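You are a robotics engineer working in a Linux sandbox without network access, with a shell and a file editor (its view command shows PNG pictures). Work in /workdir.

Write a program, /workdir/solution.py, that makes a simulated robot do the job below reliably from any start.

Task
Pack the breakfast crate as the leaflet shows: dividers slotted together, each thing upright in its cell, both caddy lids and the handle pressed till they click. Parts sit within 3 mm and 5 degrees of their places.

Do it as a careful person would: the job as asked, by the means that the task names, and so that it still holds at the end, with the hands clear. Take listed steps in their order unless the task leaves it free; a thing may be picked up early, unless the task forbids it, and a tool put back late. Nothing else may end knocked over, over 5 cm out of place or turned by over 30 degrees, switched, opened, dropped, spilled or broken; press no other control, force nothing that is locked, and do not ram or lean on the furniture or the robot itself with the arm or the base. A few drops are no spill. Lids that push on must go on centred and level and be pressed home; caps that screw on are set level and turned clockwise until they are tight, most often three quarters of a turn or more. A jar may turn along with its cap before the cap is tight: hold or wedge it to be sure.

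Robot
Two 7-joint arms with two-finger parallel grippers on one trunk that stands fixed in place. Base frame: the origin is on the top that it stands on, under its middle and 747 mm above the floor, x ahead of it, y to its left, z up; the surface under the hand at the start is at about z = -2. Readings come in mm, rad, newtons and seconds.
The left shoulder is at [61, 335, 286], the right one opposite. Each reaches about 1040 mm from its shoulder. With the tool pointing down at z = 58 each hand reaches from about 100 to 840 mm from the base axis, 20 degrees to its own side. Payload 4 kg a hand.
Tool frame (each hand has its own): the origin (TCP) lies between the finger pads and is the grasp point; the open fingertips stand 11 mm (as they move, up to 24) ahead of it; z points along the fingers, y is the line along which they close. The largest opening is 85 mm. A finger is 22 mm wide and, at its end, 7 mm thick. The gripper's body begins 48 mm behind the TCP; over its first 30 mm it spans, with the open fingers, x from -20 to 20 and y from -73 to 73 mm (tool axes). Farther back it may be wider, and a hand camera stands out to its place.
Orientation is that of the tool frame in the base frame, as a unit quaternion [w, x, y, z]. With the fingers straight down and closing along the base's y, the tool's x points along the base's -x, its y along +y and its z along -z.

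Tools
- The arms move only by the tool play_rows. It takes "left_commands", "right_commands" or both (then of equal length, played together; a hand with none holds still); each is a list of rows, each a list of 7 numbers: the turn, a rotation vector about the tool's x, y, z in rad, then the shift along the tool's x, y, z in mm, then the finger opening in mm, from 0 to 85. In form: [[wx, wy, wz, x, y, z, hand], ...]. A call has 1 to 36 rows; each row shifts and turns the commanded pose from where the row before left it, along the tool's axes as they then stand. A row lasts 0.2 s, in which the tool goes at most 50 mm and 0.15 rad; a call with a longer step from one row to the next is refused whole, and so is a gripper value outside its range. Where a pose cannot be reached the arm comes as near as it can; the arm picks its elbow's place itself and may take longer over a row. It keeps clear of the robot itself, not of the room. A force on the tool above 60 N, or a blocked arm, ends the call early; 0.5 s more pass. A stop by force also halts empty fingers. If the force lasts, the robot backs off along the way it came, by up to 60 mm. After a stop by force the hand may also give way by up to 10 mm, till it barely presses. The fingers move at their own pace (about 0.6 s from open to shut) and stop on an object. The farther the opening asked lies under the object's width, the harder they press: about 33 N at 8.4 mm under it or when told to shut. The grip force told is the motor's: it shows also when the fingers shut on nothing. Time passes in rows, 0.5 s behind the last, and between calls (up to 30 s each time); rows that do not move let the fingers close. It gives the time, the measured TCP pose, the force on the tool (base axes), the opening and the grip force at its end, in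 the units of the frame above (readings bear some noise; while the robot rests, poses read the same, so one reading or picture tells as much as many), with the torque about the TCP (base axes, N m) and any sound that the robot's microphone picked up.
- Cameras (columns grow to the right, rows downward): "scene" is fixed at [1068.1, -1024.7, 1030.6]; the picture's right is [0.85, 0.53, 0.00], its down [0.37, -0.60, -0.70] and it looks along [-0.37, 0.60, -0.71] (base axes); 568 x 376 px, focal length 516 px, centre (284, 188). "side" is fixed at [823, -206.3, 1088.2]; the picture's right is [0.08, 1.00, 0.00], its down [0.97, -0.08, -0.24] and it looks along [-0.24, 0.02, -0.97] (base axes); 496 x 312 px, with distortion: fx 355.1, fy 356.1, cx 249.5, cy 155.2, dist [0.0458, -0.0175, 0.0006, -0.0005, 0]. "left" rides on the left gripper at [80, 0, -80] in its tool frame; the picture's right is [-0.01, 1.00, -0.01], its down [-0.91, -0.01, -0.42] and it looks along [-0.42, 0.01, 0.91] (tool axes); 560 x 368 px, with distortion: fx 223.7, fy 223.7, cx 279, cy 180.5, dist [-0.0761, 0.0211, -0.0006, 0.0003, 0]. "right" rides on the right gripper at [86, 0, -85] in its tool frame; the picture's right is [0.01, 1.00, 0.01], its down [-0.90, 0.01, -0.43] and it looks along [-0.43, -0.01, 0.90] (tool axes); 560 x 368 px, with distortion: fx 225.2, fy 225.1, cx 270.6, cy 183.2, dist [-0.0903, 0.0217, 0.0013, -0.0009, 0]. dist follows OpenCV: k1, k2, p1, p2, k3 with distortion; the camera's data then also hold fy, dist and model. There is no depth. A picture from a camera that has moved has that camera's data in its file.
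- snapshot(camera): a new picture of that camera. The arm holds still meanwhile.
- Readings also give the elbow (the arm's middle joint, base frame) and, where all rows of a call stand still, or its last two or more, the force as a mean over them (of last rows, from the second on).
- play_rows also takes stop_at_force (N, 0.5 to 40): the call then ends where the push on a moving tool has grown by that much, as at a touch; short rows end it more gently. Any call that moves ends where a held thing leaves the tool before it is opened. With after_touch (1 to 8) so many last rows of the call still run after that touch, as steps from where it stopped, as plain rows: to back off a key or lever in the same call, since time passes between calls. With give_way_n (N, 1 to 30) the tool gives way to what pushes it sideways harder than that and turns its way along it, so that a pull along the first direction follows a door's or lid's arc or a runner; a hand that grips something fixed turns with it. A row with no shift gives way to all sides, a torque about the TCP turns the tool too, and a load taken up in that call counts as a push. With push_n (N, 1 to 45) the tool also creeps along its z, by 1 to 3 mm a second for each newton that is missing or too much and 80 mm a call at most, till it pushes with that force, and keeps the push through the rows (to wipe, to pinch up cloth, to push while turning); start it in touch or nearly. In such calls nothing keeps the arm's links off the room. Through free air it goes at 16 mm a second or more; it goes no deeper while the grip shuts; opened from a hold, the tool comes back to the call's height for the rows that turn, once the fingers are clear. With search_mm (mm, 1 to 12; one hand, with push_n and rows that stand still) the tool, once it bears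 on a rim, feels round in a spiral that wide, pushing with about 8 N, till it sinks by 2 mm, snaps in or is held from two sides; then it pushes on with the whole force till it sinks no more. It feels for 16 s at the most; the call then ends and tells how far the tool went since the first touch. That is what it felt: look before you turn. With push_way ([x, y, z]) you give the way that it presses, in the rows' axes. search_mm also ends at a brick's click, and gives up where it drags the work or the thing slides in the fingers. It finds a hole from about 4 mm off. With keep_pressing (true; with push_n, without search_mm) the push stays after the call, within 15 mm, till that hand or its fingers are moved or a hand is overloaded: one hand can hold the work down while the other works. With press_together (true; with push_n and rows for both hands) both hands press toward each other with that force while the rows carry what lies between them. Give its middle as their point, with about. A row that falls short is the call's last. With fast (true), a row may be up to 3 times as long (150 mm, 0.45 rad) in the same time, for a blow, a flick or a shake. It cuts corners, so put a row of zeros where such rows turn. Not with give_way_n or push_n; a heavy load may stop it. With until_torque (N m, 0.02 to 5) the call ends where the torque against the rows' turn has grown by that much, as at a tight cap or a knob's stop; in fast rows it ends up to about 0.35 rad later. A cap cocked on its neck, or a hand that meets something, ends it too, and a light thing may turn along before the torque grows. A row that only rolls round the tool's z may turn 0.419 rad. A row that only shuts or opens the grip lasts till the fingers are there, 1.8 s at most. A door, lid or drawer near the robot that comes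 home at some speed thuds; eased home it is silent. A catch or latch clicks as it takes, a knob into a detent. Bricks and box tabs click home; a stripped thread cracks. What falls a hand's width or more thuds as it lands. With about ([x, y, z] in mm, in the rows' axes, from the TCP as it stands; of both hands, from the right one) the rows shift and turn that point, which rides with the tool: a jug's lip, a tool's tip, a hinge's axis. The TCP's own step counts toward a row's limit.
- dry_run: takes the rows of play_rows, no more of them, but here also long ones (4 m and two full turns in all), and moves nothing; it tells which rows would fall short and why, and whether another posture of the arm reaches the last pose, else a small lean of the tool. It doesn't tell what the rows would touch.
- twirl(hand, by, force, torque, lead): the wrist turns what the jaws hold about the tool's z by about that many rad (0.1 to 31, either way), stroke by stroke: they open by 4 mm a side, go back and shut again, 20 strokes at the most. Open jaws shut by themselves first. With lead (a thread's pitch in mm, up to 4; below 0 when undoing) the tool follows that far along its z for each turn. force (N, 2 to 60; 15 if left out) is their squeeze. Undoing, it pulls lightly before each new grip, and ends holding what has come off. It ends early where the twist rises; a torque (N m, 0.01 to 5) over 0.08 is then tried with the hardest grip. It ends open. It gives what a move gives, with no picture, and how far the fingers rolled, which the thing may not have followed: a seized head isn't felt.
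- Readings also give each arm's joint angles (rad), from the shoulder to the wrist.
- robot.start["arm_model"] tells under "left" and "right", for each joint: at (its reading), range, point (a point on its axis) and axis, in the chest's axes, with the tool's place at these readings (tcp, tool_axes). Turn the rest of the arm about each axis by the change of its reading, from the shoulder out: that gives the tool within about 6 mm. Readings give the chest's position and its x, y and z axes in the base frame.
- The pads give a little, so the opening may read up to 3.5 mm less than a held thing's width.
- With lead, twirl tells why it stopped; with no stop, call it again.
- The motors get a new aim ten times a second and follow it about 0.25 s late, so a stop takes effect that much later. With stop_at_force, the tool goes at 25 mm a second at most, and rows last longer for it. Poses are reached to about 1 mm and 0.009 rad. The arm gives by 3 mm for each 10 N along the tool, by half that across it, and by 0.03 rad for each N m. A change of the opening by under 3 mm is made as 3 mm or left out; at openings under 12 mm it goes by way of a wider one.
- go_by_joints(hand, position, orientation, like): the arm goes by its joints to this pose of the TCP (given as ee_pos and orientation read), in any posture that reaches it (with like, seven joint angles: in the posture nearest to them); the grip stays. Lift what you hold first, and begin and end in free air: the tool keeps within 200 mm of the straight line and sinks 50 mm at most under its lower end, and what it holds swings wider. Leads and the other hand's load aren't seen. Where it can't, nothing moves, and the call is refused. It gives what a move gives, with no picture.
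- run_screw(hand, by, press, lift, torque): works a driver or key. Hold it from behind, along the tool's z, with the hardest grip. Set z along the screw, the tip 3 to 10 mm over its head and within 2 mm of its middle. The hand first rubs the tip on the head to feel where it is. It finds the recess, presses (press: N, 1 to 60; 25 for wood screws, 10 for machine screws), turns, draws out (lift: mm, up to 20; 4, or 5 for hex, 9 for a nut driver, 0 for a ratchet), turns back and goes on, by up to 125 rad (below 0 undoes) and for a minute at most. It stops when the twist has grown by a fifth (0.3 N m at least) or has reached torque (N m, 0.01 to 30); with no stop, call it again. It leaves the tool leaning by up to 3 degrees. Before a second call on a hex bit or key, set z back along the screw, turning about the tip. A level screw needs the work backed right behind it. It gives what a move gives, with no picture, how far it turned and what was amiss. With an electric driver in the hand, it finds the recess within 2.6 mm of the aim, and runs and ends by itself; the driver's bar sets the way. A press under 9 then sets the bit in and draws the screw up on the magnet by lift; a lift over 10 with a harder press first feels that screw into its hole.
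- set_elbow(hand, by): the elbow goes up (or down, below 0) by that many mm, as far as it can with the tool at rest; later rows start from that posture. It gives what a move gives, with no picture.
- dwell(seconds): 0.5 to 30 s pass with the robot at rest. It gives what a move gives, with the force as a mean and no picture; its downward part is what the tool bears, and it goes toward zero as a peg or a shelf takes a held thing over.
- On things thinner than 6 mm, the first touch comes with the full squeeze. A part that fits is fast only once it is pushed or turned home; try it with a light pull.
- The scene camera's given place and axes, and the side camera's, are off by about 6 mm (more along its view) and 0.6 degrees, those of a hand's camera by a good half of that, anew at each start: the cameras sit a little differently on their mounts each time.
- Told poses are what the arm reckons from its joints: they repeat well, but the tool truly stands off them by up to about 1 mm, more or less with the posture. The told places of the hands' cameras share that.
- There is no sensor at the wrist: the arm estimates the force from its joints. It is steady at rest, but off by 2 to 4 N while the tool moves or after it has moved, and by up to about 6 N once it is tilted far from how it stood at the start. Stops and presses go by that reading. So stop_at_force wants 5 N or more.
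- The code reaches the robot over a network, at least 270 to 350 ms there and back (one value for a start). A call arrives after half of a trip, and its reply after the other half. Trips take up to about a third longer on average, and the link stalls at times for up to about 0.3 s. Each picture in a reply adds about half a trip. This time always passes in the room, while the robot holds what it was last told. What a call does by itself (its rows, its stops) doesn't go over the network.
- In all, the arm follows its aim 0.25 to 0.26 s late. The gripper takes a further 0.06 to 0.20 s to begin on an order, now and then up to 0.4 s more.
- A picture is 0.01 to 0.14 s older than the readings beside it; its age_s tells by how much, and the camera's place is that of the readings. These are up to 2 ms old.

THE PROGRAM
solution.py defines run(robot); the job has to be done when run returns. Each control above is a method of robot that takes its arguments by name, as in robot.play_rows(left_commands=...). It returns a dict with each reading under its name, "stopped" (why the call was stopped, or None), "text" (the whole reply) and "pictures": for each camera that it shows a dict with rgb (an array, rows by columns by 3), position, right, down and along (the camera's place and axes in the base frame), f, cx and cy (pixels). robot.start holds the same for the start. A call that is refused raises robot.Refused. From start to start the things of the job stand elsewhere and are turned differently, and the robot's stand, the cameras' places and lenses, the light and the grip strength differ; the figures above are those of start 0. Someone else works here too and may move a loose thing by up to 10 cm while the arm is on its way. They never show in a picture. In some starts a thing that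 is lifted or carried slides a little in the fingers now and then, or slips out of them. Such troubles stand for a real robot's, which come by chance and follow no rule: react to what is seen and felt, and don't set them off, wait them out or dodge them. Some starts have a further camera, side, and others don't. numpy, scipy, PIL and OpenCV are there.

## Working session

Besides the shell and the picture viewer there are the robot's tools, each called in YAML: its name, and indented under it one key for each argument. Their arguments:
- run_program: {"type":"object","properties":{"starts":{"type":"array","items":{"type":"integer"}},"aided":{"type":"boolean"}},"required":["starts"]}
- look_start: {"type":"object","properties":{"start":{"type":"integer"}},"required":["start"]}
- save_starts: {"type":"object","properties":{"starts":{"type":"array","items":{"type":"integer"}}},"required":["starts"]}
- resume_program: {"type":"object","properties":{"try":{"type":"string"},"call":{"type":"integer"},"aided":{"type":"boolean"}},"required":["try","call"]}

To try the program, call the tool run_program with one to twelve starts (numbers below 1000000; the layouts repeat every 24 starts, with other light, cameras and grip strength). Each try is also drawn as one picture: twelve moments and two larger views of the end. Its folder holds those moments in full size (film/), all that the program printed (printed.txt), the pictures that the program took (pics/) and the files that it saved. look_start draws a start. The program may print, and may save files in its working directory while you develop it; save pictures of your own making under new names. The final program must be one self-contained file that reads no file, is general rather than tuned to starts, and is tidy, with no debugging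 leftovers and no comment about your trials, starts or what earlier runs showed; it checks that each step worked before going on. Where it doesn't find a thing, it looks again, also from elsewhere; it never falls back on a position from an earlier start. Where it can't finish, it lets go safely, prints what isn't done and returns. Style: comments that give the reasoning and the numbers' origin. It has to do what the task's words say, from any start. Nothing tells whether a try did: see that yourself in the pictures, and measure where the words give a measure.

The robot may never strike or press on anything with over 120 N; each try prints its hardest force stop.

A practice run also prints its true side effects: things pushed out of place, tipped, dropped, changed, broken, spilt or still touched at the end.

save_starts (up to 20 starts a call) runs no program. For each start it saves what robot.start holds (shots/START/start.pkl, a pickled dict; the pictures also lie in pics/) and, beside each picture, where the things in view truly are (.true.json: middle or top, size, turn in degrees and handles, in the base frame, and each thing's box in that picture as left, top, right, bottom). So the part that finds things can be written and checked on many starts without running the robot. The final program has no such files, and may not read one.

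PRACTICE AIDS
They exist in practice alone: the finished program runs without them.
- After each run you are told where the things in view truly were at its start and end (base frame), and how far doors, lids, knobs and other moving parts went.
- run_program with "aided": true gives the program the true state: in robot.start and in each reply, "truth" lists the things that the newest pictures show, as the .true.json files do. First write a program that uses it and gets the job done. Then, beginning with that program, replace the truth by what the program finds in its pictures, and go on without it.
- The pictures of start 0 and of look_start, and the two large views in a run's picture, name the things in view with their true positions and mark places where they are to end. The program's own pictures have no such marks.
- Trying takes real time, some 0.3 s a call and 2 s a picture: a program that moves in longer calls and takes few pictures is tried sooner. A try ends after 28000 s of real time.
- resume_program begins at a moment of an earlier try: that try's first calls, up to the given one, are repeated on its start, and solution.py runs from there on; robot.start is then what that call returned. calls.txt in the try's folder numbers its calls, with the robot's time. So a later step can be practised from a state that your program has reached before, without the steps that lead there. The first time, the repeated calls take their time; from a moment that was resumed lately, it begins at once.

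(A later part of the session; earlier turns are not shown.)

View /workdir/v/end0.png

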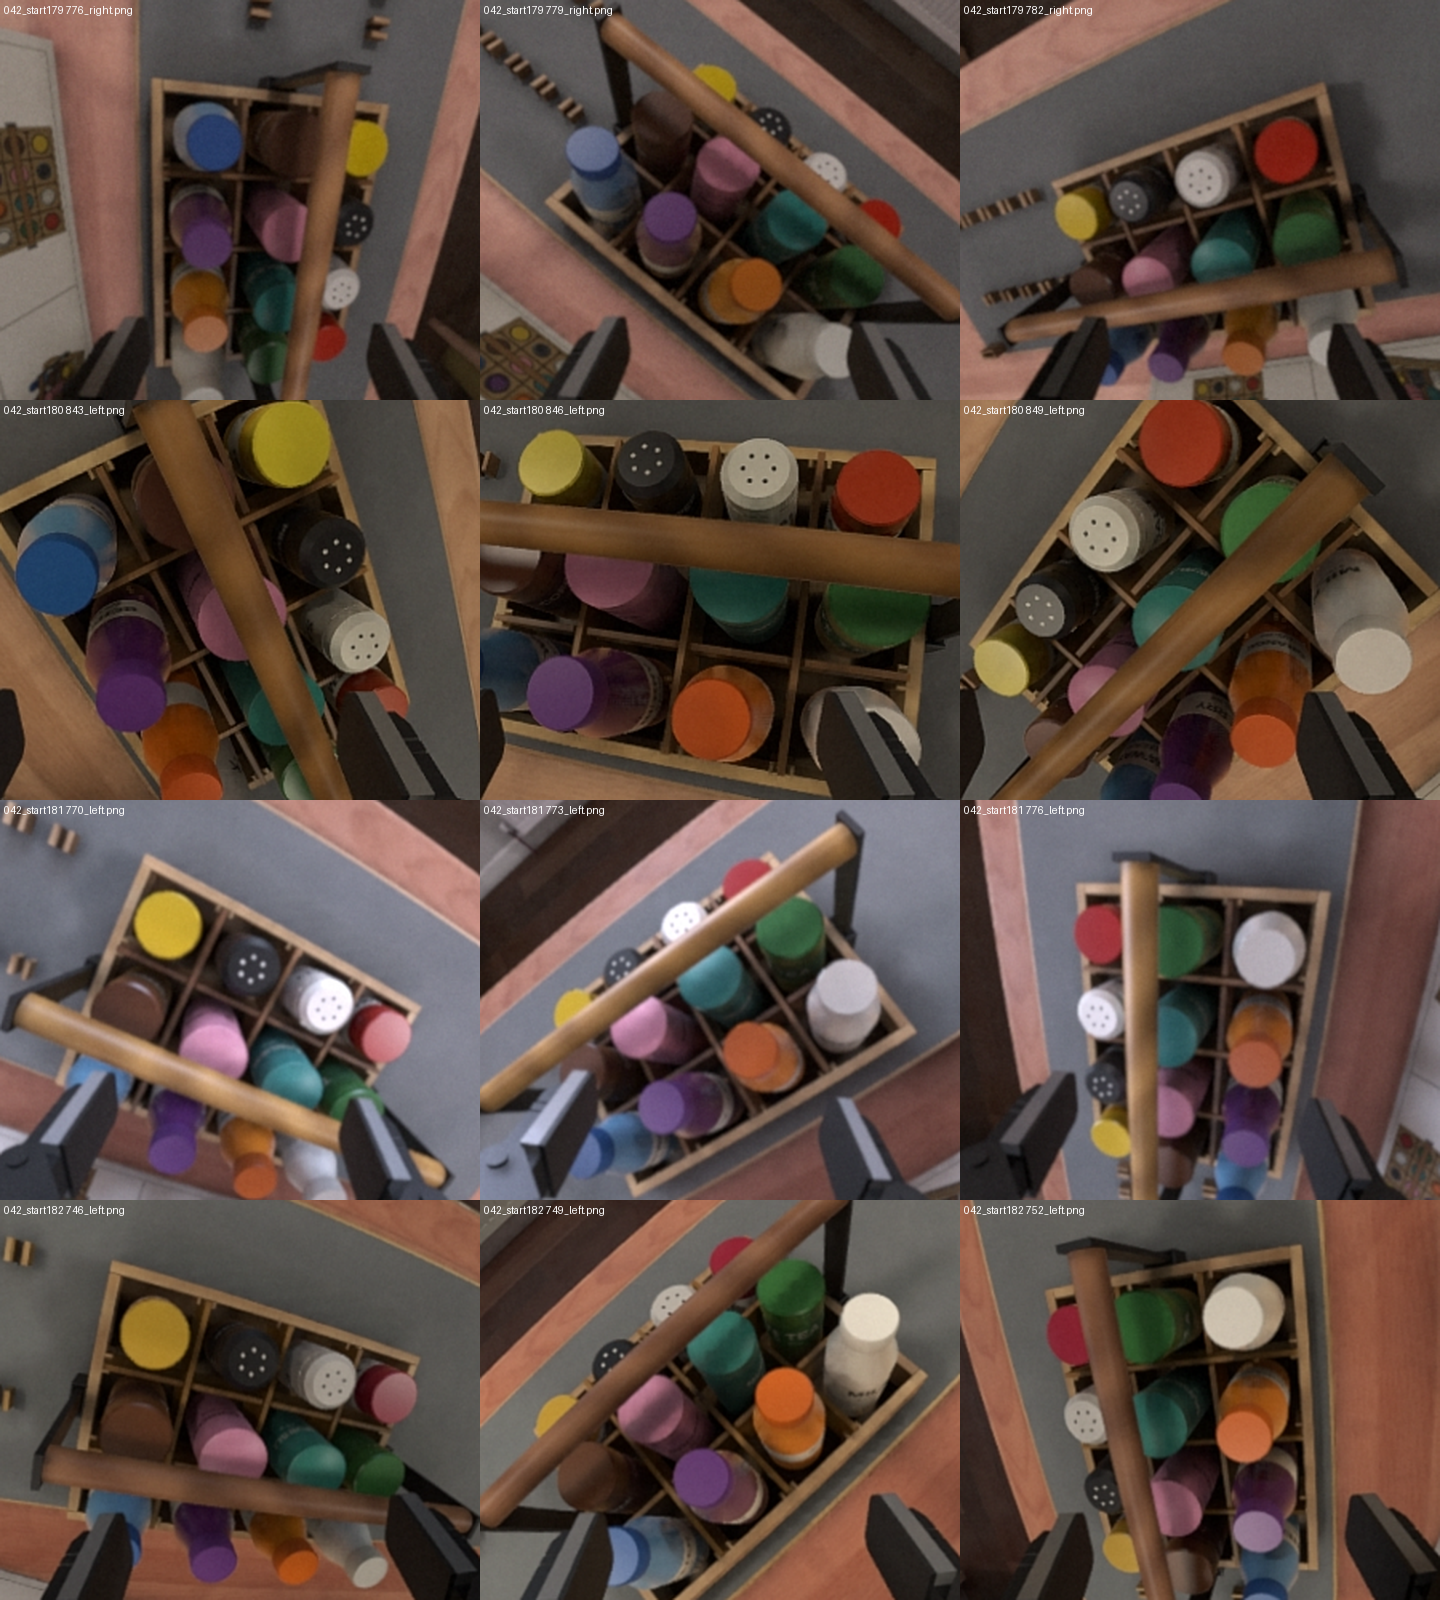

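View /workdir/v/end4.png

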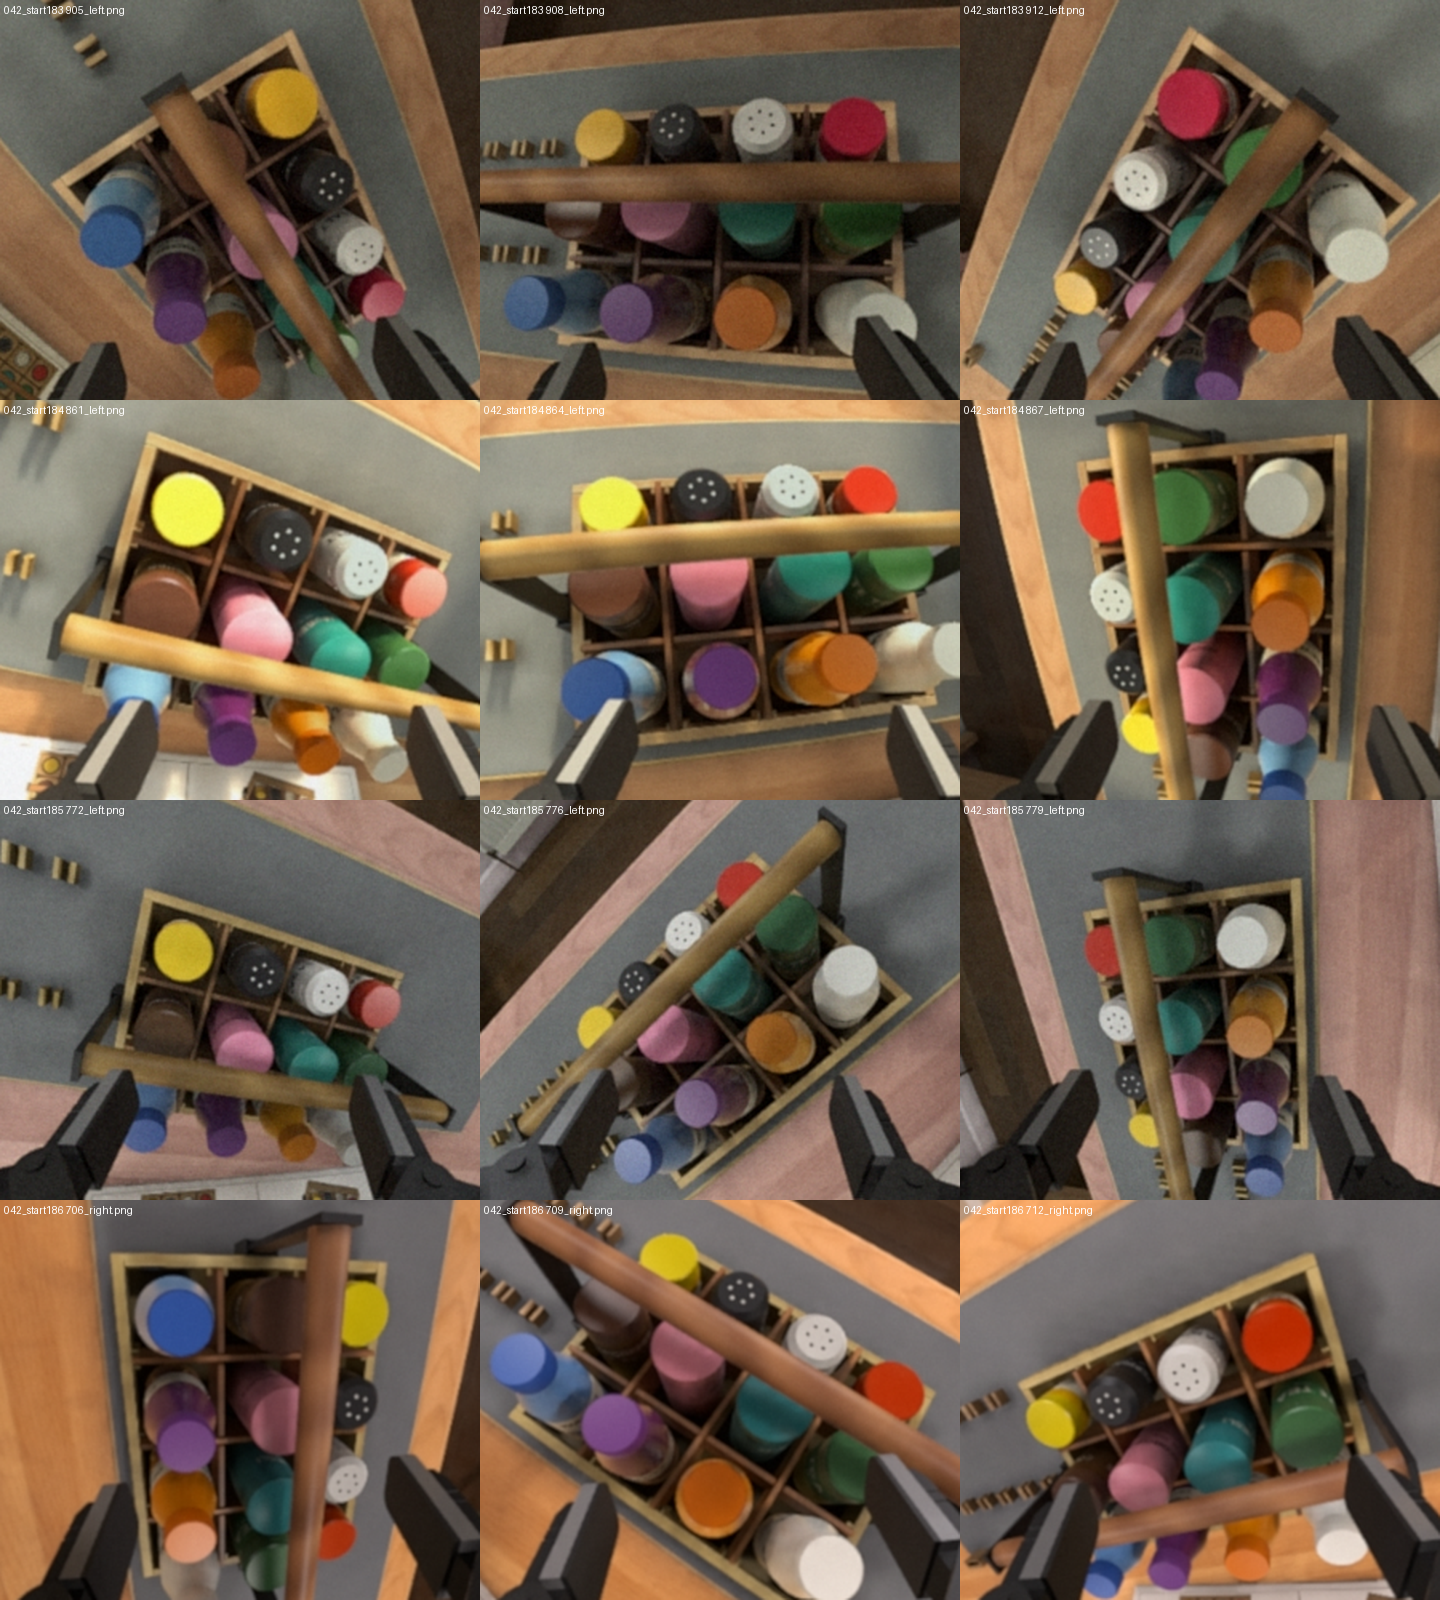

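View /workdir/v/end8.png

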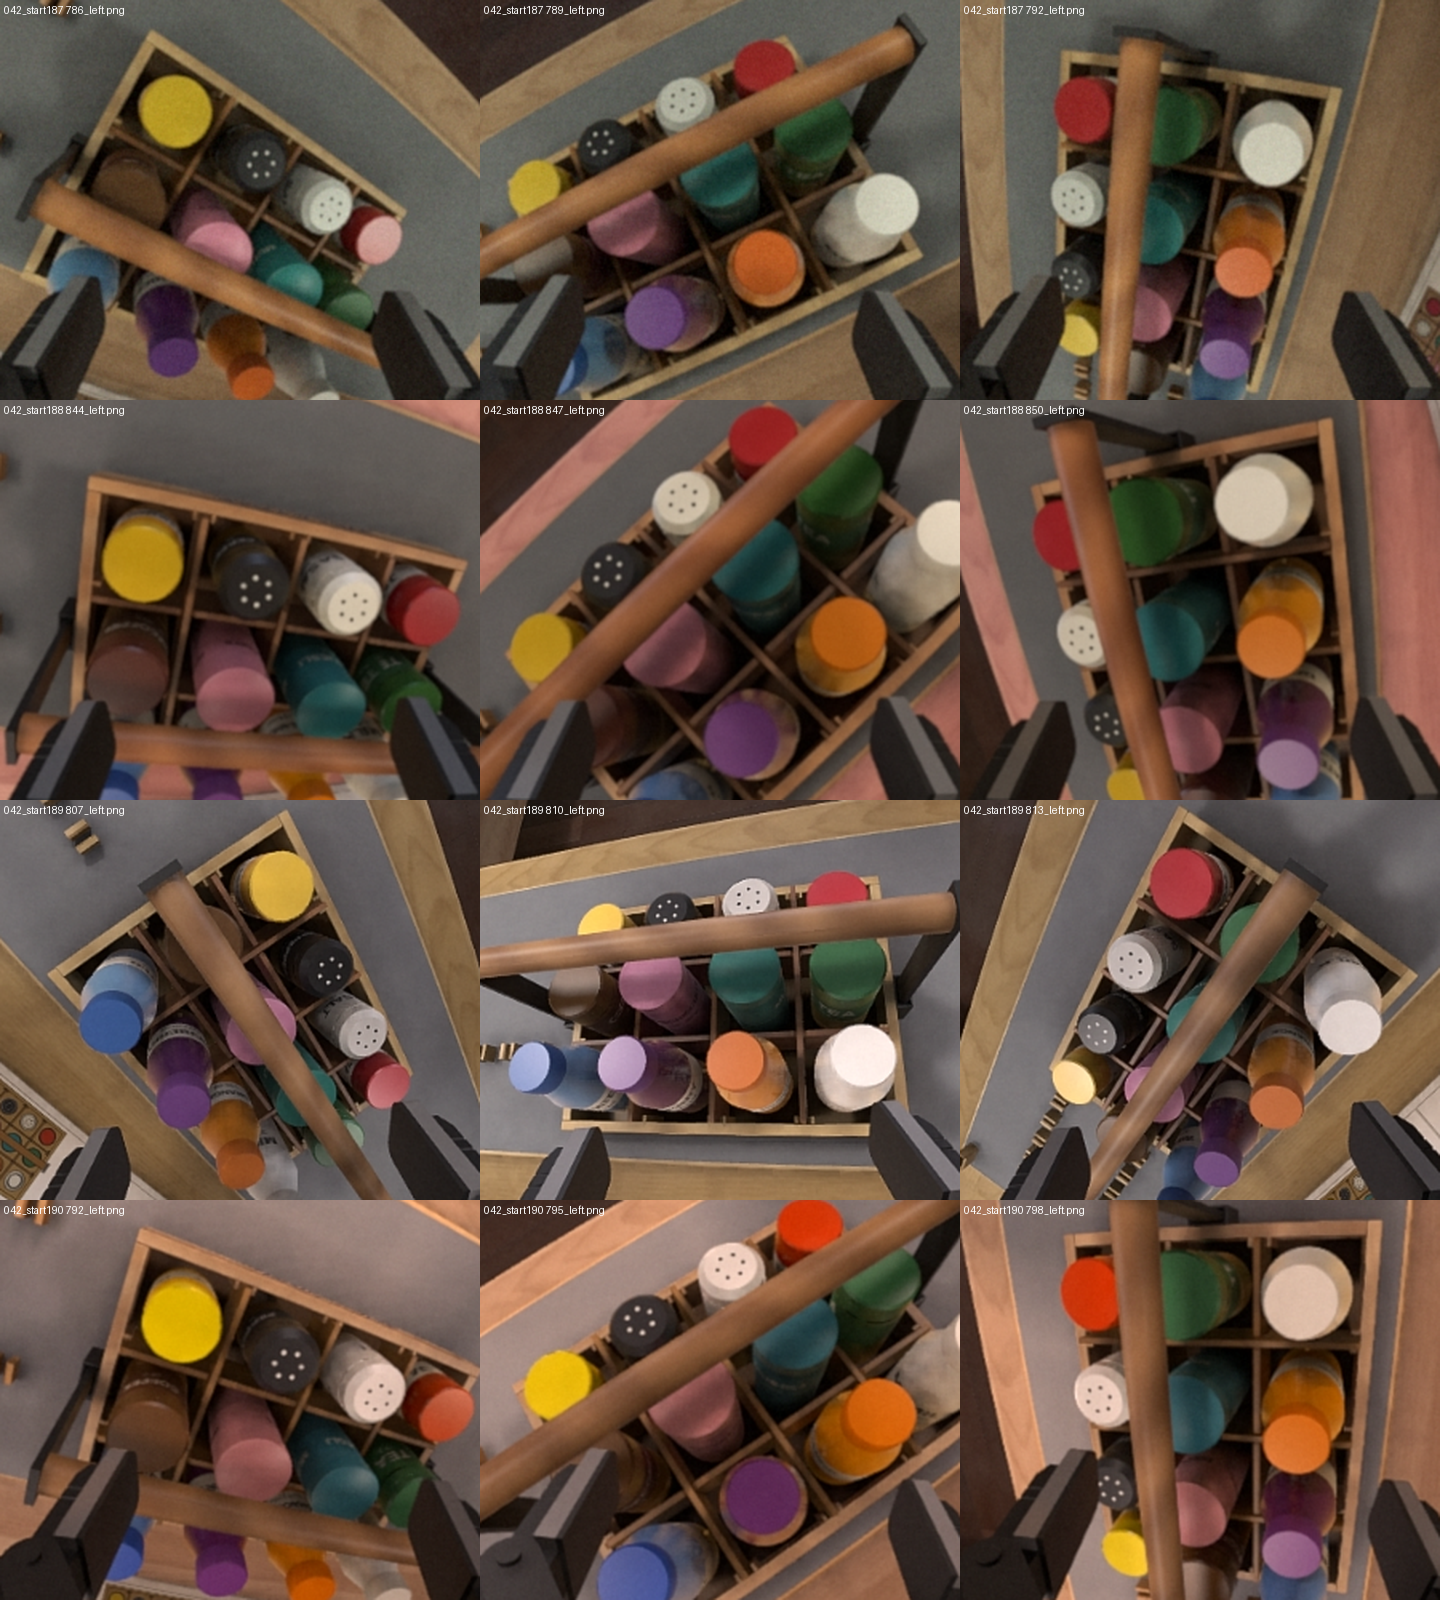

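run_program:
  starts: [191,192,193,194,195,196,197,198,199,200,201,202]

```text
start 191: the program ran to its end; ended at 1294 s after 716 calls; force stops 0; side effects: none; picture: runs/043_start191/film.png
truly, at the start (base frame, mm): long divider middle [416.0, 352.0, 22.0], turned 10.0 degrees; long divider middle [421.0, 401.0, 22.0], turned 9.0 degrees; short divider middle [438.0, 238.0, 22.0], turned 9.0 degrees; short divider middle [444.0, 287.0, 22.0], turned 10.0 degrees; short divider middle [430.0, 336.0, 22.0], turned 9.0 degrees; milk bottle middle [477.0, -214.0, 56.0], turned 144.0 degrees; orange juice bottle middle [608.0, -394.0, 12.0], turned -173.0 degrees; berry juice bottle middle [685.0, -269.0, 56.0], turned -118.0 degrees; water bottle middle [518.0, -356.0, 48.0], turned -79.0 degrees; tea caddy middle [558.0, -180.0, 38.0], turned -38.0 degrees; muesli tube middle [411.0, -193.0, 45.0], turned -146.0 degrees; biscuit tube middle [452.0, -314.0, 45.0], turned 29.0 degrees; coffee caddy middle [522.0, -262.0, 38.0], turned 108.0 degrees; jam jar middle [465.0, -129.0, 32.0], turned 114.0 degrees; salt shaker middle [381.0, -127.0, 36.0], turned 20.0 degrees; pepper shaker middle [666.0, -142.0, 36.0], turned -154.0 degrees
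truly, at the end (base frame, mm): long divider middle [477.0, 68.0, 28.0], turned -80.0 degrees; long divider middle [419.0, 57.0, 28.0], turned -80.0 degrees; short divider middle [447.0, 63.0, 28.0], turned 10.0 degrees; short divider middle [458.0, 5.0, 28.0], turned 10.0 degrees; short divider middle [438.0, 121.0, 28.0], turned 10.0 degrees; milk bottle middle [406.0, -35.0, 62.0], turned 104.0 degrees; orange juice bottle middle [396.0, 23.0, 62.0], turned -52.0 degrees; berry juice bottle middle [385.0, 80.0, 62.0], turned -148.0 degrees; water bottle middle [375.0, 140.0, 62.0], turned -109.0 degrees; tea caddy middle [465.0, -24.0, 44.0], turned -129.0 degrees; muesli tube middle [453.0, 34.0, 51.0], turned 174.0 degrees; biscuit tube middle [443.0, 91.0, 51.0], turned -1.0 degrees; coffee caddy middle [431.0, 151.0, 44.0], turned 60.0 degrees; jam jar middle [523.0, -14.0, 38.0], turned 55.0 degrees; salt shaker middle [511.0, 44.0, 42.0], turned -30.0 degrees; pepper shaker middle [501.0, 103.0, 42.0], turned 166.0 degrees
The crate is packed.

start 192: the program ran to its end; ended at 1285 s after 725 calls; force stops 0; side effects: none; picture: runs/043_start192/film.png
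truly, at the start (base frame, mm): long divider middle [570.0, 157.0, 29.0], turned -10.0 degrees; long divider middle [576.0, 191.0, 29.0], turned -10.0 degrees; short divider middle [552.0, 54.0, 29.0], turned -10.0 degrees; short divider middle [558.0, 88.0, 29.0], turned 171.0 degrees; short divider middle [564.0, 122.0, 29.0], turned -10.0 degrees; milk bottle middle [365.0, -495.0, 64.0], turned -130.0 degrees; orange juice bottle middle [419.0, -554.0, 55.0], turned 150.0 degrees; berry juice bottle middle [298.0, -108.0, 41.0], turned -101.0 degrees; water bottle middle [510.0, -299.0, 64.0], turned -157.0 degrees; tea caddy middle [390.0, -318.0, 45.0], turned 125.0 degrees; muesli tube middle [488.0, -391.0, 53.0], turned 110.0 degrees; biscuit tube middle [570.0, -409.0, 53.0], turned -65.0 degrees; coffee caddy middle [634.0, -320.0, 45.0], turned 170.0 degrees; jam jar middle [420.0, -392.0, 39.0], turned 179.0 degrees; salt shaker middle [280.0, -476.0, 34.0], turned 83.0 degrees; pepper shaker middle [404.0, -452.0, 43.0], turned -162.0 degrees
truly, at the end (base frame, mm): long divider middle [456.0, -120.0, 35.0], turned -100.0 degrees; long divider middle [516.0, -130.0, 35.0], turned -100.0 degrees; short divider middle [496.0, -65.0, 35.0], turned -10.0 degrees; short divider middle [475.0, -184.0, 35.0], turned 170.0 degrees; short divider middle [485.0, -124.0, 35.0], turned -10.0 degrees; milk bottle middle [410.0, -203.0, 69.0], turned -150.0 degrees; orange juice bottle middle [422.0, -143.0, 69.0], turned 129.0 degrees; berry juice bottle middle [433.0, -86.0, 69.0], turned 2.0 degrees; water bottle middle [442.0, -26.0, 69.0], turned 153.0 degrees; tea caddy middle [471.0, -212.0, 51.0], turned 76.0 degrees; muesli tube middle [481.0,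 -155.0, 58.0], turned 60.0 degrees; biscuit tube middle [490.0, -95.0, 58.0], turned -95.0 degrees; coffee caddy middle [501.0, -35.0, 51.0], turned 111.0 degrees; jam jar middle [530.0, -223.0, 45.0], turned 100.0 degrees; salt shaker middle [540.0, -164.0, 49.0], turned 63.0 degrees; pepper shaker middle [551.0, -106.0, 49.0], turned 168.0 degrees
tea lid: it is hard to get at, and waits
The crate is packed.

start 193: the program ran to its end; ended at 1220 s after 692 calls; force stops 0; side effects: none; picture: runs/043_start193/film.png
truly, at the start (base frame, mm): long divider middle [507.0, 281.0, 22.0], turned 2.0 degrees; long divider middle [530.0, 303.0, 22.0], turned 4.0 degrees; short divider middle [540.0, 166.0, 22.0], turned 4.0 degrees; short divider middle [541.0, 212.0, 22.0], turned 3.0 degrees; short divider middle [535.0, 249.0, 22.0], turned 2.0 degrees; milk bottle middle [340.0, -390.0, 12.0], turned 95.0 degrees; orange juice bottle middle [542.0, -409.0, 56.0], turned -104.0 degrees; berry juice bottle middle [435.0, -197.0, 56.0], turned 21.0 degrees; water bottle middle [465.0, -461.0, 48.0], turned -93.0 degrees; tea caddy middle [644.0, -435.0, 30.0], turned 53.0 degrees; muesli tube middle [667.0, 8.0, 45.0], turned 158.0 degrees; biscuit tube middle [477.0, -269.0, 45.0], turned -112.0 degrees; coffee caddy middle [402.0, -297.0, 30.0], turned 110.0 degrees; jam jar middle [537.0, -263.0, 32.0], turned 103.0 degrees; salt shaker middle [639.0, -258.0, 36.0], turned 112.0 degrees; pepper shaker middle [721.0, -388.0, 36.0], turned -49.0 degrees
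truly, at the end (base frame, mm): long divider middle [550.0, -21.0, 28.0], turned -85.0 degrees; long divider middle [490.0, -25.0, 28.0], turned -85.0 degrees; short divider middle [516.0, 36.0, 28.0], turned 5.0 degrees; short divider middle [525.0, -82.0, 28.0], turned 5.0 degrees; short divider middle [520.0, -23.0, 28.0], turned 4.0 degrees; milk bottle middle [469.0, -117.0, 62.0], turned -57.0 degrees; orange juice bottle middle [464.0, -57.0, 62.0], turned -119.0 degrees; berry juice bottle middle [459.0, 2.0, 62.0], turned -24.0 degrees; water bottle middle [454.0, 61.0, 62.0], turned -108.0 degrees; tea caddy middle [528.0, -111.0, 44.0], turned 40.0 degrees; muesli tube middle [523.0, -52.0, 51.0], turned -87.0 degrees; biscuit tube middle [519.0, 6.0, 51.0], turned -167.0 degrees; coffee caddy middle [513.0, 66.0, 44.0], turned 75.0 degrees; jam jar middle [587.0, -106.0, 38.0], turned 58.0 degrees; salt shaker middle [582.0, -48.0, 41.0], turned 67.0 degrees; pepper shaker middle [578.0, 12.0, 41.0], turned -75.0 degrees
The crate is packed.

start 194: the program ran to its end; ended at 1284 s after 753 calls; force stops 0; side effects: none; picture: runs/043_start194/film.png
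truly, at the start (base frame, mm): long divider middle [600.0, 228.0, 24.0], turned -12.0 degrees; long divider middle [627.0, 241.0, 24.0], turned -13.0 degrees; short divider middle [580.0, 128.0, 24.0], turned -12.0 degrees; short divider middle [586.0, 162.0, 24.0], turned -12.0 degrees; short divider middle [593.0, 195.0, 24.0], turned -12.0 degrees; milk bottle middle [455.0, -307.0, 58.0], turned 149.0 degrees; orange juice bottle middle [598.0, -499.0, 50.0], turned -169.0 degrees; berry juice bottle middle [338.0, -177.0, 50.0], turned 180.0 degrees; water bottle middle [403.0, -449.0, 50.0], turned 64.0 degrees; tea caddy middle [452.0, -213.0, 40.0], turned -3.0 degrees; muesli tube middle [370.0, -270.0, 47.0], turned -123.0 degrees; biscuit tube middle [631.0, -193.0, 47.0], turned -115.0 degrees; coffee caddy middle [518.0, -314.0, 40.0], turned 172.0 degrees; jam jar middle [480.0, -478.0, 26.0], turned -36.0 degrees; salt shaker middle [349.0, -338.0, 38.0], turned 174.0 degrees; pepper shaker middle [565.0, -256.0, 38.0], turned 26.0 degrees
truly, at the end (base frame, mm): long divider middle [479.0, -39.0, 30.0], turned -102.0 degrees; long divider middle [537.0, -51.0, 30.0], turned -102.0 degrees; short divider middle [508.0, -45.0, 30.0], turned -12.0 degrees; short divider middle [520.0, 13.0, 30.0], turned -12.0 degrees; short divider middle [496.0, -102.0, 30.0], turned -12.0 degrees; milk bottle middle [432.0, -119.0, 64.0], turned 98.0 degrees; orange juice bottle middle [445.0, -62.0, 64.0], turned 161.0 degrees; berry juice bottle middle [457.0, -3.0, 64.0], turned 97.0 degrees; water bottle middle [470.0, 54.0, 64.0], turned 32.0 degrees; tea caddy middle [490.0, -131.0, 46.0], turned -65.0 degrees; muesli tube middle [503.0, -73.0, 53.0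], turned 175.0 degrees; biscuit tube middle [515.0, -16.0, 53.0], turned 172.0 degrees; coffee caddy middle [527.0, 40.0, 46.0], turned 119.0 degrees; jam jar middle [548.0, -142.0, 40.0], turned -59.0 degrees; salt shaker middle [560.0, -86.0, 44.0], turned 132.0 degrees; pepper shaker middle [572.0, -29.0, 44.0], turned -35.0 degrees
long divider 2: the long divider 2 isn't where it was
short divider 3: it slipped out of the fingers
The crate is packed.

start 195: the program ran to its end; ended at 1309 s after 780 calls; force stops 0; side effects: none; picture: runs/043_start195/film.png
truly, at the start (base frame, mm): long divider middle [464.0, 420.0, 24.0], turned 13.0 degrees; long divider middle [456.0, 454.0, 24.0], turned 13.0 degrees; short divider middle [488.0, 316.0, 24.0], turned 13.0 degrees; short divider middle [480.0, 350.0, 24.0], turned 13.0 degrees; short divider middle [472.0, 385.0, 24.0], turned 13.0 degrees; milk bottle middle [461.0, -239.0, 60.0], turned 158.0 degrees; orange juice bottle middle [557.0, -273.0, 60.0], turned -56.0 degrees; berry juice bottle middle [610.0, -153.0, 60.0], turned -55.0 degrees; water bottle middle [710.0, -101.0, 60.0], turned 140.0 degrees; tea caddy middle [625.0, -69.0, 41.0], turned -31.0 degrees; muesli tube middle [493.0, -329.0, 40.0], turned -49.0 degrees; biscuit tube middle [570.0, -206.0, 48.0], turned -155.0 degrees; coffee caddy middle [534.0, -124.0, 41.0], turned 63.0 degrees; jam jar middle [722.0, -163.0, 35.0], turned -5.0 degrees; salt shaker middle [424.0, -176.0, 30.0], turned 178.0 degrees; pepper shaker middle [717.0, -301.0, 13.0], turned -172.0 degrees
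truly, at the end (base frame, mm): long divider middle [467.0, 111.0, 30.0], turned -77.0 degrees; long divider middle [527.0, 125.0, 30.0], turned -77.0 degrees; short divider middle [496.0, 118.0, 30.0], turned 13.0 degrees; short divider middle [483.0, 178.0, 30.0], turned 13.0 degrees; short divider middle [510.0, 58.0, 30.0], turned 13.0 degrees; milk bottle middle [457.0, 14.0, 66.0], turned 25.0 degrees; orange juice bottle middle [444.0, 73.0, 66.0], turned -83.0 degrees; berry juice bottle middle [429.0, 134.0, 66.0], turned -92.0 degrees; water bottle middle [417.0, 193.0, 66.0], turned 104.0 degrees; tea caddy middle [517.0, 29.0, 47.0], turned -89.0 degrees; muesli tube middle [503.0, 88.0, 54.0], turned -83.0 degrees; biscuit tube middle [490.0, 147.0, 54.0], turned 159.0 degrees; coffee caddy middle [477.0, 207.0, 47.0], turned 37.0 degrees; jam jar middle [577.0, 42.0, 41.0], turned -32.0 degrees; salt shaker middle [564.0, 101.0, 45.0], turned 130.0 degrees; pepper shaker middle [549.0, 161.0, 45.0], turned 31.0 degrees
milk: it slipped out of the fingers
muesli: it slipped out of the fingers
muesli: it slipped out of the fingers
muesli: stopped in row 1 (right hand): the held thing left the tool; the commanded pose is now the measured one
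biscuits: the coffee isn't where it was
The crate is packed.

start 196: the program ran to its end; ended at 1341 s after 752 calls; force stops 0; side effects: none; picture: runs/043_start196/film.png
truly, at the start (base frame, mm): long divider middle [512.0, 410.0, 31.0], turned 6.0 degrees; long divider middle [500.0, 461.0, 31.0], turned 0.0 degrees; short divider middle [516.0, 286.0, 31.0], turned -2.0 degrees; short divider middle [518.0, 339.0, 31.0], turned 6.0 degrees; short divider middle [515.0, 375.0, 31.0], turned 6.0 degrees; milk bottle middle [427.0, -101.0, 67.0], turned 146.0 degrees; orange juice bottle middle [501.0, -74.0, 67.0], turned -157.0 degrees; berry juice bottle middle [345.0, -13.0, 32.0], turned 142.0 degrees; water bottle middle [486.0, -326.0, 58.0], turned 175.0 degrees; tea caddy middle [454.0, -153.0, 48.0], turned 2.0 degrees; muesli tube middle [613.0, -264.0, 56.0], turned 72.0 degrees; biscuit tube middle [712.0, -225.0, 56.0], turned 137.0 degrees; coffee caddy middle [530.0, -215.0, 48.0], turned 158.0 degrees; jam jar middle [700.0, 1.0, 42.0], turned 108.0 degrees; salt shaker middle [452.0, -236.0, 46.0], turned 155.0 degrees; pepper shaker middle [690.0, -137.0, 46.0], turned -175.0 degrees
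truly, at the end (base frame, mm): long divider middle [473.0, 106.0, 37.0], turned -84.0 degrees; long divider middle [535.0, 113.0, 37.0], turned -84.0 degrees; short divider middle [497.0, 171.0, 37.0], turned 6.0 degrees; short divider middle [510.0, 48.0, 37.0], turned 6.0 degrees; short divider middle [504.0, 109.0, 37.0], turned 6.0 degrees; milk bottle middle [453.0, 13.0, 73.0], turned 83.0 degrees; orange juice bottle middle [447.0, 74.0, 73.0], turned 139.0 degrees; berry juice bottle middle [440.0, 134.0, 73.0], turned -38.0 degrees; water bottle middle [435.0, 195.0, 73.0], turned 161.0 degrees; tea caddy middle [515.0, 19.0, 54.0], turned -64.0 degrees; muesli tube middle [507.0, 79.0, 61.0], turned 39.0 degrees; biscuit tube middle [502.0, 140.0, 61.0], turned -106.0 degrees; coffee caddy middle [494.0, 200.0, 54.0], turned 124.0 degrees; jam jar middle [575.0, 26.0, 48.0], turned -145.0 degrees; salt shaker middle [568.0, 86.0, 52.0], turned 111.0 degrees; pepper shaker middle [563.0, 146.0, 52.0], turned 171.0 degrees
The crate is packed.

start 197: the program ran to its end; ended at 1398 s after 794 calls; force stops 0; side effects: none; picture: runs/043_start197/film.png
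truly, at the start (base frame, mm): long divider middle [745.0, 268.0, 23.0], turned -42.0 degrees; long divider middle [767.0, 293.0, 23.0], turned -42.0 degrees; short divider middle [677.0, 207.0, 23.0], turned -43.0 degrees; short divider middle [699.0, 217.0, 23.0], turned -42.0 degrees; short divider middle [722.0, 243.0, 23.0], turned -42.0 degrees; milk bottle middle [245.0, -138.0, 57.0], turned 145.0 degrees; orange juice bottle middle [381.0, -165.0, 57.0], turned 123.0 degrees; berry juice bottle middle [603.0, -47.0, 57.0], turned 62.0 degrees; water bottle middle [157.0, -229.0, 14.0], turned -46.0 degrees; tea caddy middle [368.0, -112.0, 39.0], turned -178.0 degrees; muesli tube middle [450.0, -237.0, 46.0], turned -20.0 degrees; biscuit tube middle [406.0, -270.0, 46.0], turned -50.0 degrees; coffee caddy middle [534.0, -142.0, 39.0], turned -27.0 degrees; jam jar middle [378.0, -54.0, 33.0], turned 162.0 degrees; salt shaker middle [360.0, 97.0, 28.0], turned 91.0 degrees; pepper shaker middle [357.0, 3.0, 37.0], turned -147.0 degrees
truly, at the end (base frame, mm): long divider middle [506.0, 97.0, 29.0], turned -131.0 degrees; long divider middle [551.0, 58.0, 29.0], turned -131.0 degrees; short divider middle [529.0, 77.0, 29.0], turned -41.0 degrees; short divider middle [567.0, 123.0, 29.0], turned -41.0 degrees; short divider middle [490.0, 33.0, 29.0], turned -41.0 degrees; milk bottle middle [426.0, 49.0, 63.0], turned -165.0 degrees; orange juice bottle middle [465.0, 94.0, 63.0], turned -168.0 degrees; berry juice bottle middle [505.0, 138.0, 63.0], turned 129.0 degrees; water bottle middle [542.0, 183.0, 63.0], turned 25.0 degrees; tea caddy middle [470.0, 10.0, 45.0], turned -117.0 degrees; muesli tube middle [510.0, 55.0, 52.0], turned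 59.0 degrees; biscuit tube middle [548.0, 99.0, 52.0], turned 29.0 degrees; coffee caddy middle [587.0, 144.0, 45.0], turned 34.0 degrees; jam jar middle [515.0, -29.0, 39.0], turned -157.0 degrees; salt shaker middle [554.0, 16.0, 42.0], turned 100.0 degrees; pepper shaker middle [593.0, 60.0, 42.0], turned -129.0 degrees
long divider 1: it slipped out of the fingers
The crate is packed.

start 198: the program ran to its end; ended at 1237 s after 719 calls; force stops 0; side effects: none; picture: runs/043_start198/film.png
truly, at the start (base frame, mm): long divider middle [450.0, 360.0, 22.0], turned 15.0 degrees; long divider middle [441.0, 392.0, 22.0], turned 15.0 degrees; short divider middle [475.0, 261.0, 22.0], turned 15.0 degrees; short divider middle [467.0, 294.0, 22.0], turned 15.0 degrees; short divider middle [458.0, 327.0, 22.0], turned 15.0 degrees; milk bottle middle [456.0, -329.0, 47.0], turned -116.0 degrees; orange juice bottle middle [651.0, 28.0, 56.0], turned -21.0 degrees; berry juice bottle middle [613.0, -80.0, 56.0], turned 143.0 degrees; water bottle middle [381.0, -48.0, 47.0], turned -87.0 degrees; tea caddy middle [469.0, -101.0, 38.0], turned -128.0 degrees; muesli tube middle [422.0, -224.0, 37.0], turned 15.0 degrees; biscuit tube middle [507.0, -276.0, 45.0], turned 144.0 degrees; coffee caddy middle [627.0, -216.0, 38.0], turned -144.0 degrees; jam jar middle [719.0, -200.0, 32.0], turned 66.0 degrees; salt shaker middle [530.0, -171.0, 36.0], turned 173.0 degrees; pepper shaker middle [783.0, -288.0, 27.0], turned 108.0 degrees
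truly, at the end (base frame, mm): long divider middle [517.0, 80.0, 28.0], turned -76.0 degrees; long divider middle [460.0, 66.0, 28.0], turned -76.0 degrees; short divider middle [488.0, 73.0, 28.0], turned 15.0 degrees; short divider middle [474.0, 130.0, 28.0], turned 14.0 degrees; short divider middle [503.0, 16.0, 28.0], turned 15.0 degrees; milk bottle middle [454.0, -28.0, 62.0], turned -141.0 degrees; orange juice bottle middle [440.0, 29.0, 62.0], turned -76.0 degrees; berry juice bottle middle [425.0, 87.0, 62.0], turned 88.0 degrees; water bottle middle [410.0, 144.0, 62.0], turned -151.0 degrees; tea caddy middle [512.0, -13.0, 44.0], turned 167.0 degrees; muesli tube middle [496.0, 46.0, 51.0], turned -20.0 degrees; biscuit tube middle [482.0, 101.0, 51.0], turned 119.0 degrees; coffee caddy middle [467.0, 159.0, 44.0], turned 172.0 degrees; jam jar middle [568.0, 2.0, 38.0], turned -161.0 degrees; salt shaker middle [553.0, 59.0, 41.0], turned 136.0 degrees; pepper shaker middle [539.0, 116.0, 41.0], turned 112.0 degrees
The crate is packed.

start 199: the program ran to its end; ended at 1264 s after 714 calls; force stops 0; side effects: none; picture: runs/043_start199/film.png
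truly, at the start (base frame, mm): long divider middle [608.0, 254.0, 28.0], turned -10.0 degrees; long divider middle [614.0, 288.0, 28.0], turned -10.0 degrees; short divider middle [577.0, 137.0, 28.0], turned -6.0 degrees; short divider middle [600.0, 174.0, 28.0], turned -10.0 degrees; short divider middle [612.0, 203.0, 28.0], turned -8.0 degrees; milk bottle middle [653.0, -294.0, 63.0], turned 18.0 degrees; orange juice bottle middle [347.0, -404.0, 63.0], turned -144.0 degrees; berry juice bottle middle [412.0, -403.0, 63.0], turned 180.0 degrees; water bottle middle [356.0, -199.0, 54.0], turned 88.0 degrees; tea caddy middle [507.0, -424.0, 45.0], turned 108.0 degrees; muesli tube middle [287.0, -217.0, 19.0], turned 86.0 degrees; biscuit tube middle [439.0, -254.0, 52.0], turned 15.0 degrees; coffee caddy middle [543.0, -293.0, 45.0], turned -54.0 degrees; jam jar middle [703.0, -75.0, 38.0], turned 70.0 degrees; salt shaker middle [330.0, -47.0, 17.0], turned -95.0 degrees; pepper shaker middle [592.0, -446.0, 42.0], turned -41.0 degrees
truly, at the end (base frame, mm): long divider middle [496.0, -24.0, 34.0], turned -100.0 degrees; long divider middle [556.0, -34.0, 34.0], turned -100.0 degrees; short divider middle [515.0, -89.0, 34.0], turned -10.0 degrees; short divider middle [536.0, 31.0, 34.0], turned -10.0 degrees; short divider middle [525.0, -30.0, 34.0], turned -10.0 degrees; milk bottle middle [451.0, -108.0, 69.0], turned -32.0 degrees; orange juice bottle middle [462.0, -49.0, 69.0], turned -172.0 degrees; berry juice bottle middle [472.0, 10.0, 69.0], turned 151.0 degrees; water bottle middle [483.0, 70.0, 69.0], turned 9.0 degrees; tea caddy middle [510.0, -119.0, 50.0], turned 78.0 degrees; muesli tube middle [521.0, -60.0, 58.0], turned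 167.0 degrees; biscuit tube middle [532.0, 1.0, 58.0], turned -44.0 degrees; coffee caddy middle [541.0, 60.0, 50.0], turned -104.0 degrees; jam jar middle [570.0, -129.0, 44.0], turned -180.0 degrees; salt shaker middle [579.0, -70.0, 48.0], turned -57.0 degrees; pepper shaker middle [591.0, -10.0, 48.0], turned -71.0 degrees
muesli: the muesli isn't where it was
tea lid: it is hard to get at, and waits
salt: it has turned in the fingers
The crate is packed.

start 200: the program ran to its end; ended at 1295 s after 754 calls; force stops 0; side effects: none; picture: runs/043_start200/film.png
truly, at the start (base frame, mm): long divider middle [546.0, 321.0, 21.0], turned 3.0 degrees; long divider middle [544.0, 354.0, 21.0], turned 3.0 degrees; short divider middle [529.0, 211.0, 21.0], turned 19.0 degrees; short divider middle [550.0, 254.0, 21.0], turned 3.0 degrees; short divider middle [547.0, 273.0, 21.0], turned 4.0 degrees; milk bottle middle [527.0, -379.0, 46.0], turned 162.0 degrees; orange juice bottle middle [692.0, -190.0, 54.0], turned 137.0 degrees; berry juice bottle middle [374.0, -159.0, 11.0], turned -74.0 degrees; water bottle middle [477.0, -228.0, 54.0], turned 92.0 degrees; tea caddy middle [696.0, -381.0, 28.0], turned -84.0 degrees; muesli tube middle [617.0, -317.0, 44.0], turned -80.0 degrees; biscuit tube middle [610.0, -139.0, 44.0], turned 90.0 degrees; coffee caddy middle [510.0, -133.0, 37.0], turned -113.0 degrees; jam jar middle [677.0, -281.0, 31.0], turned 174.0 degrees; salt shaker middle [460.0, -286.0, 34.0], turned 132.0 degrees; pepper shaker middle [529.0, -297.0, 34.0], turned -66.0 degrees
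truly, at the end (base frame, mm): long divider middle [507.0, 36.0, 26.0], turned 94.0 degrees; long divider middle [564.0, 40.0, 26.0], turned -87.0 degrees; short divider middle [539.0, -21.0, 26.0], turned 4.0 degrees; short divider middle [531.0, 95.0, 26.0], turned 4.0 degrees; short divider middle [536.0, 38.0, 26.0], turned 3.0 degrees; milk bottle middle [483.0, -52.0, 60.0], turned 126.0 degrees; orange juice bottle middle [480.0, 6.0, 60.0], turned 90.0 degrees; berry juice bottle middle [476.0, 63.0, 60.0], turned -6.0 degrees; water bottle middle [472.0, 122.0, 60.0], turned 46.0 degrees; tea caddy middle [542.0, -49.0, 42.0], turned -122.0 degrees; muesli tube middle [538.0, 9.0, 49.0], turned -116.0 degrees; biscuit tube middle [534.0, 67.0, 49.0], turned 44.0 degrees; coffee caddy middle [531.0, 124.0, 42.0], turned -171.0 degrees; jam jar middle [599.0, -46.0, 36.0], turned 136.0 degrees; salt shaker middle [596.0, 13.0, 40.0], turned 105.0 degrees; pepper shaker middle [592.0, 70.0, 40.0], turned -93.0 degrees
tea lid: it is hard to get at, and waits
The crate is packed.

start 201: the program ran to its end; ended at 1120 s after 656 calls; force stops 0; side effects: none; picture: runs/043_start201/film.png
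truly, at the start (base frame, mm): long divider middle [538.0, 265.0, 25.0], turned -7.0 degrees; long divider middle [542.0, 300.0, 25.0], turned -7.0 degrees; short divider middle [515.0, 142.0, 25.0], turned -4.0 degrees; short divider middle [530.0, 197.0, 25.0], turned -7.0 degrees; short divider middle [534.0, 231.0, 25.0], turned -7.0 degrees; milk bottle middle [356.0, -491.0, 15.0], turned 172.0 degrees; orange juice bottle middle [346.0, -340.0, 59.0], turned 46.0 degrees; berry juice bottle middle [325.0, -80.0, 50.0], turned 20.0 degrees; water bottle middle [622.0, -82.0, 59.0], turned -11.0 degrees; tea caddy middle [417.0, -340.0, 41.0], turned -72.0 degrees; muesli tube middle [451.0, -186.0, 48.0], turned 171.0 degrees; biscuit tube middle [612.0, -161.0, 48.0], turned -152.0 degrees; coffee caddy middle [531.0, -191.0, 41.0], turned 100.0 degrees; jam jar middle [498.0, -417.0, 35.0], turned 61.0 degrees; salt shaker middle [600.0, -415.0, 38.0], turned 69.0 degrees; pepper shaker middle [512.0, -302.0, 38.0], turned 117.0 degrees
truly, at the end (base frame, mm): long divider middle [442.0, -17.0, 30.0], turned -97.0 degrees; long divider middle [501.0, -24.0, 30.0], turned -97.0 degrees; short divider middle [478.0, 40.0, 30.0], turned -7.0 degrees; short divider middle [464.0, -80.0, 30.0], turned -7.0 degrees; short divider middle [471.0, -20.0, 30.0], turned -7.0 degrees; milk bottle middle [402.0, -102.0, 65.0], turned -38.0 degrees; orange juice bottle middle [409.0, -42.0, 65.0], turned -1.0 degrees; berry juice bottle middle [416.0, 17.0, 65.0], turned 103.0 degrees; water bottle middle [423.0, 76.0, 65.0], turned -88.0 degrees; tea caddy middle [461.0, -109.0, 47.0], turned -117.0 degrees; muesli tube middle [468.0, -50.0, 54.0], turned 116.0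 degrees; biscuit tube middle [475.0, 9.0, 54.0], turned 142.0 degrees; coffee caddy middle [482.0, 70.0, 47.0], turned 33.0 degrees; jam jar middle [520.0, -116.0, 40.0], turned 34.0 degrees; salt shaker middle [527.0, -57.0, 44.0], turned 41.0 degrees; pepper shaker middle [535.0, 2.0, 44.0], turned 81.0 degrees
The crate is packed.

start 202: the program ran to its end; ended at 1346 s after 737 calls; force stops 0; side effects: none; picture: runs/043_start202/film.png
truly, at the start (base frame, mm): long divider middle [471.0, 439.0, 27.0], turned 8.0 degrees; long divider middle [466.0, 473.0, 27.0], turned 8.0 degrees; short divider middle [470.0, 325.0, 27.0], turned 13.0 degrees; short divider middle [480.0, 369.0, 27.0], turned 8.0 degrees; short divider middle [475.0, 404.0, 27.0], turned 8.0 degrees; milk bottle middle [315.0, -52.0, 45.0], turned 92.0 degrees; orange juice bottle middle [591.0, -172.0, 62.0], turned 180.0 degrees; berry juice bottle middle [299.0, 45.0, 45.0], turned 108.0 degrees; water bottle middle [622.0, 164.0, 62.0], turned -12.0 degrees; tea caddy middle [663.0, -85.0, 43.0], turned -53.0 degrees; muesli tube middle [490.0, -262.0, 51.0], turned -118.0 degrees; biscuit tube middle [537.0, -198.0, 51.0], turned 4.0 degrees; coffee caddy middle [537.0, -103.0, 43.0], turned -135.0 degrees; jam jar middle [595.0, -313.0, 17.0], turned -173.0 degrees; salt shaker middle [474.0, -37.0, 41.0], turned -25.0 degrees; pepper shaker middle [721.0, -266.0, 32.0], turned 169.0 degrees
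truly, at the end (base frame, mm): long divider middle [448.0, 136.0, 33.0], turned -82.0 degrees; long divider middle [508.0, 144.0, 33.0], turned -82.0 degrees; short divider middle [470.0, 200.0, 33.0], turned 8.0 degrees; short divider middle [487.0, 80.0, 33.0], turned 8.0 degrees; short divider middle [478.0, 140.0, 33.0], turned 9.0 degrees; milk bottle middle [432.0, 42.0, 68.0], turned -54.0 degrees; orange juice bottle middle [422.0, 101.0, 68.0], turned 138.0 degrees; berry juice bottle middle [413.0, 161.0, 68.0], turned 138.0 degrees; water bottle middle [406.0, 221.0, 68.0], turned 50.0 degrees; tea caddy middle [492.0, 49.0, 49.0], turned -113.0 degrees; muesli tube middle [482.0, 109.0, 56.0], turned -169.0 degrees; biscuit tube middle [473.0, 170.0, 56.0], turned -48.0 degrees; coffee caddy middle [465.0, 229.0, 49.0], turned -146.0 degrees; jam jar middle [551.0, 59.0, 43.0], turned -106.0 degrees; salt shaker middle [542.0, 119.0, 47.0], turned -140.0 degrees; pepper shaker middle [534.0, 178.0, 47.0], turned 177.0 degrees
biscuits: the salt isn't where it was
The crate is packed.
```

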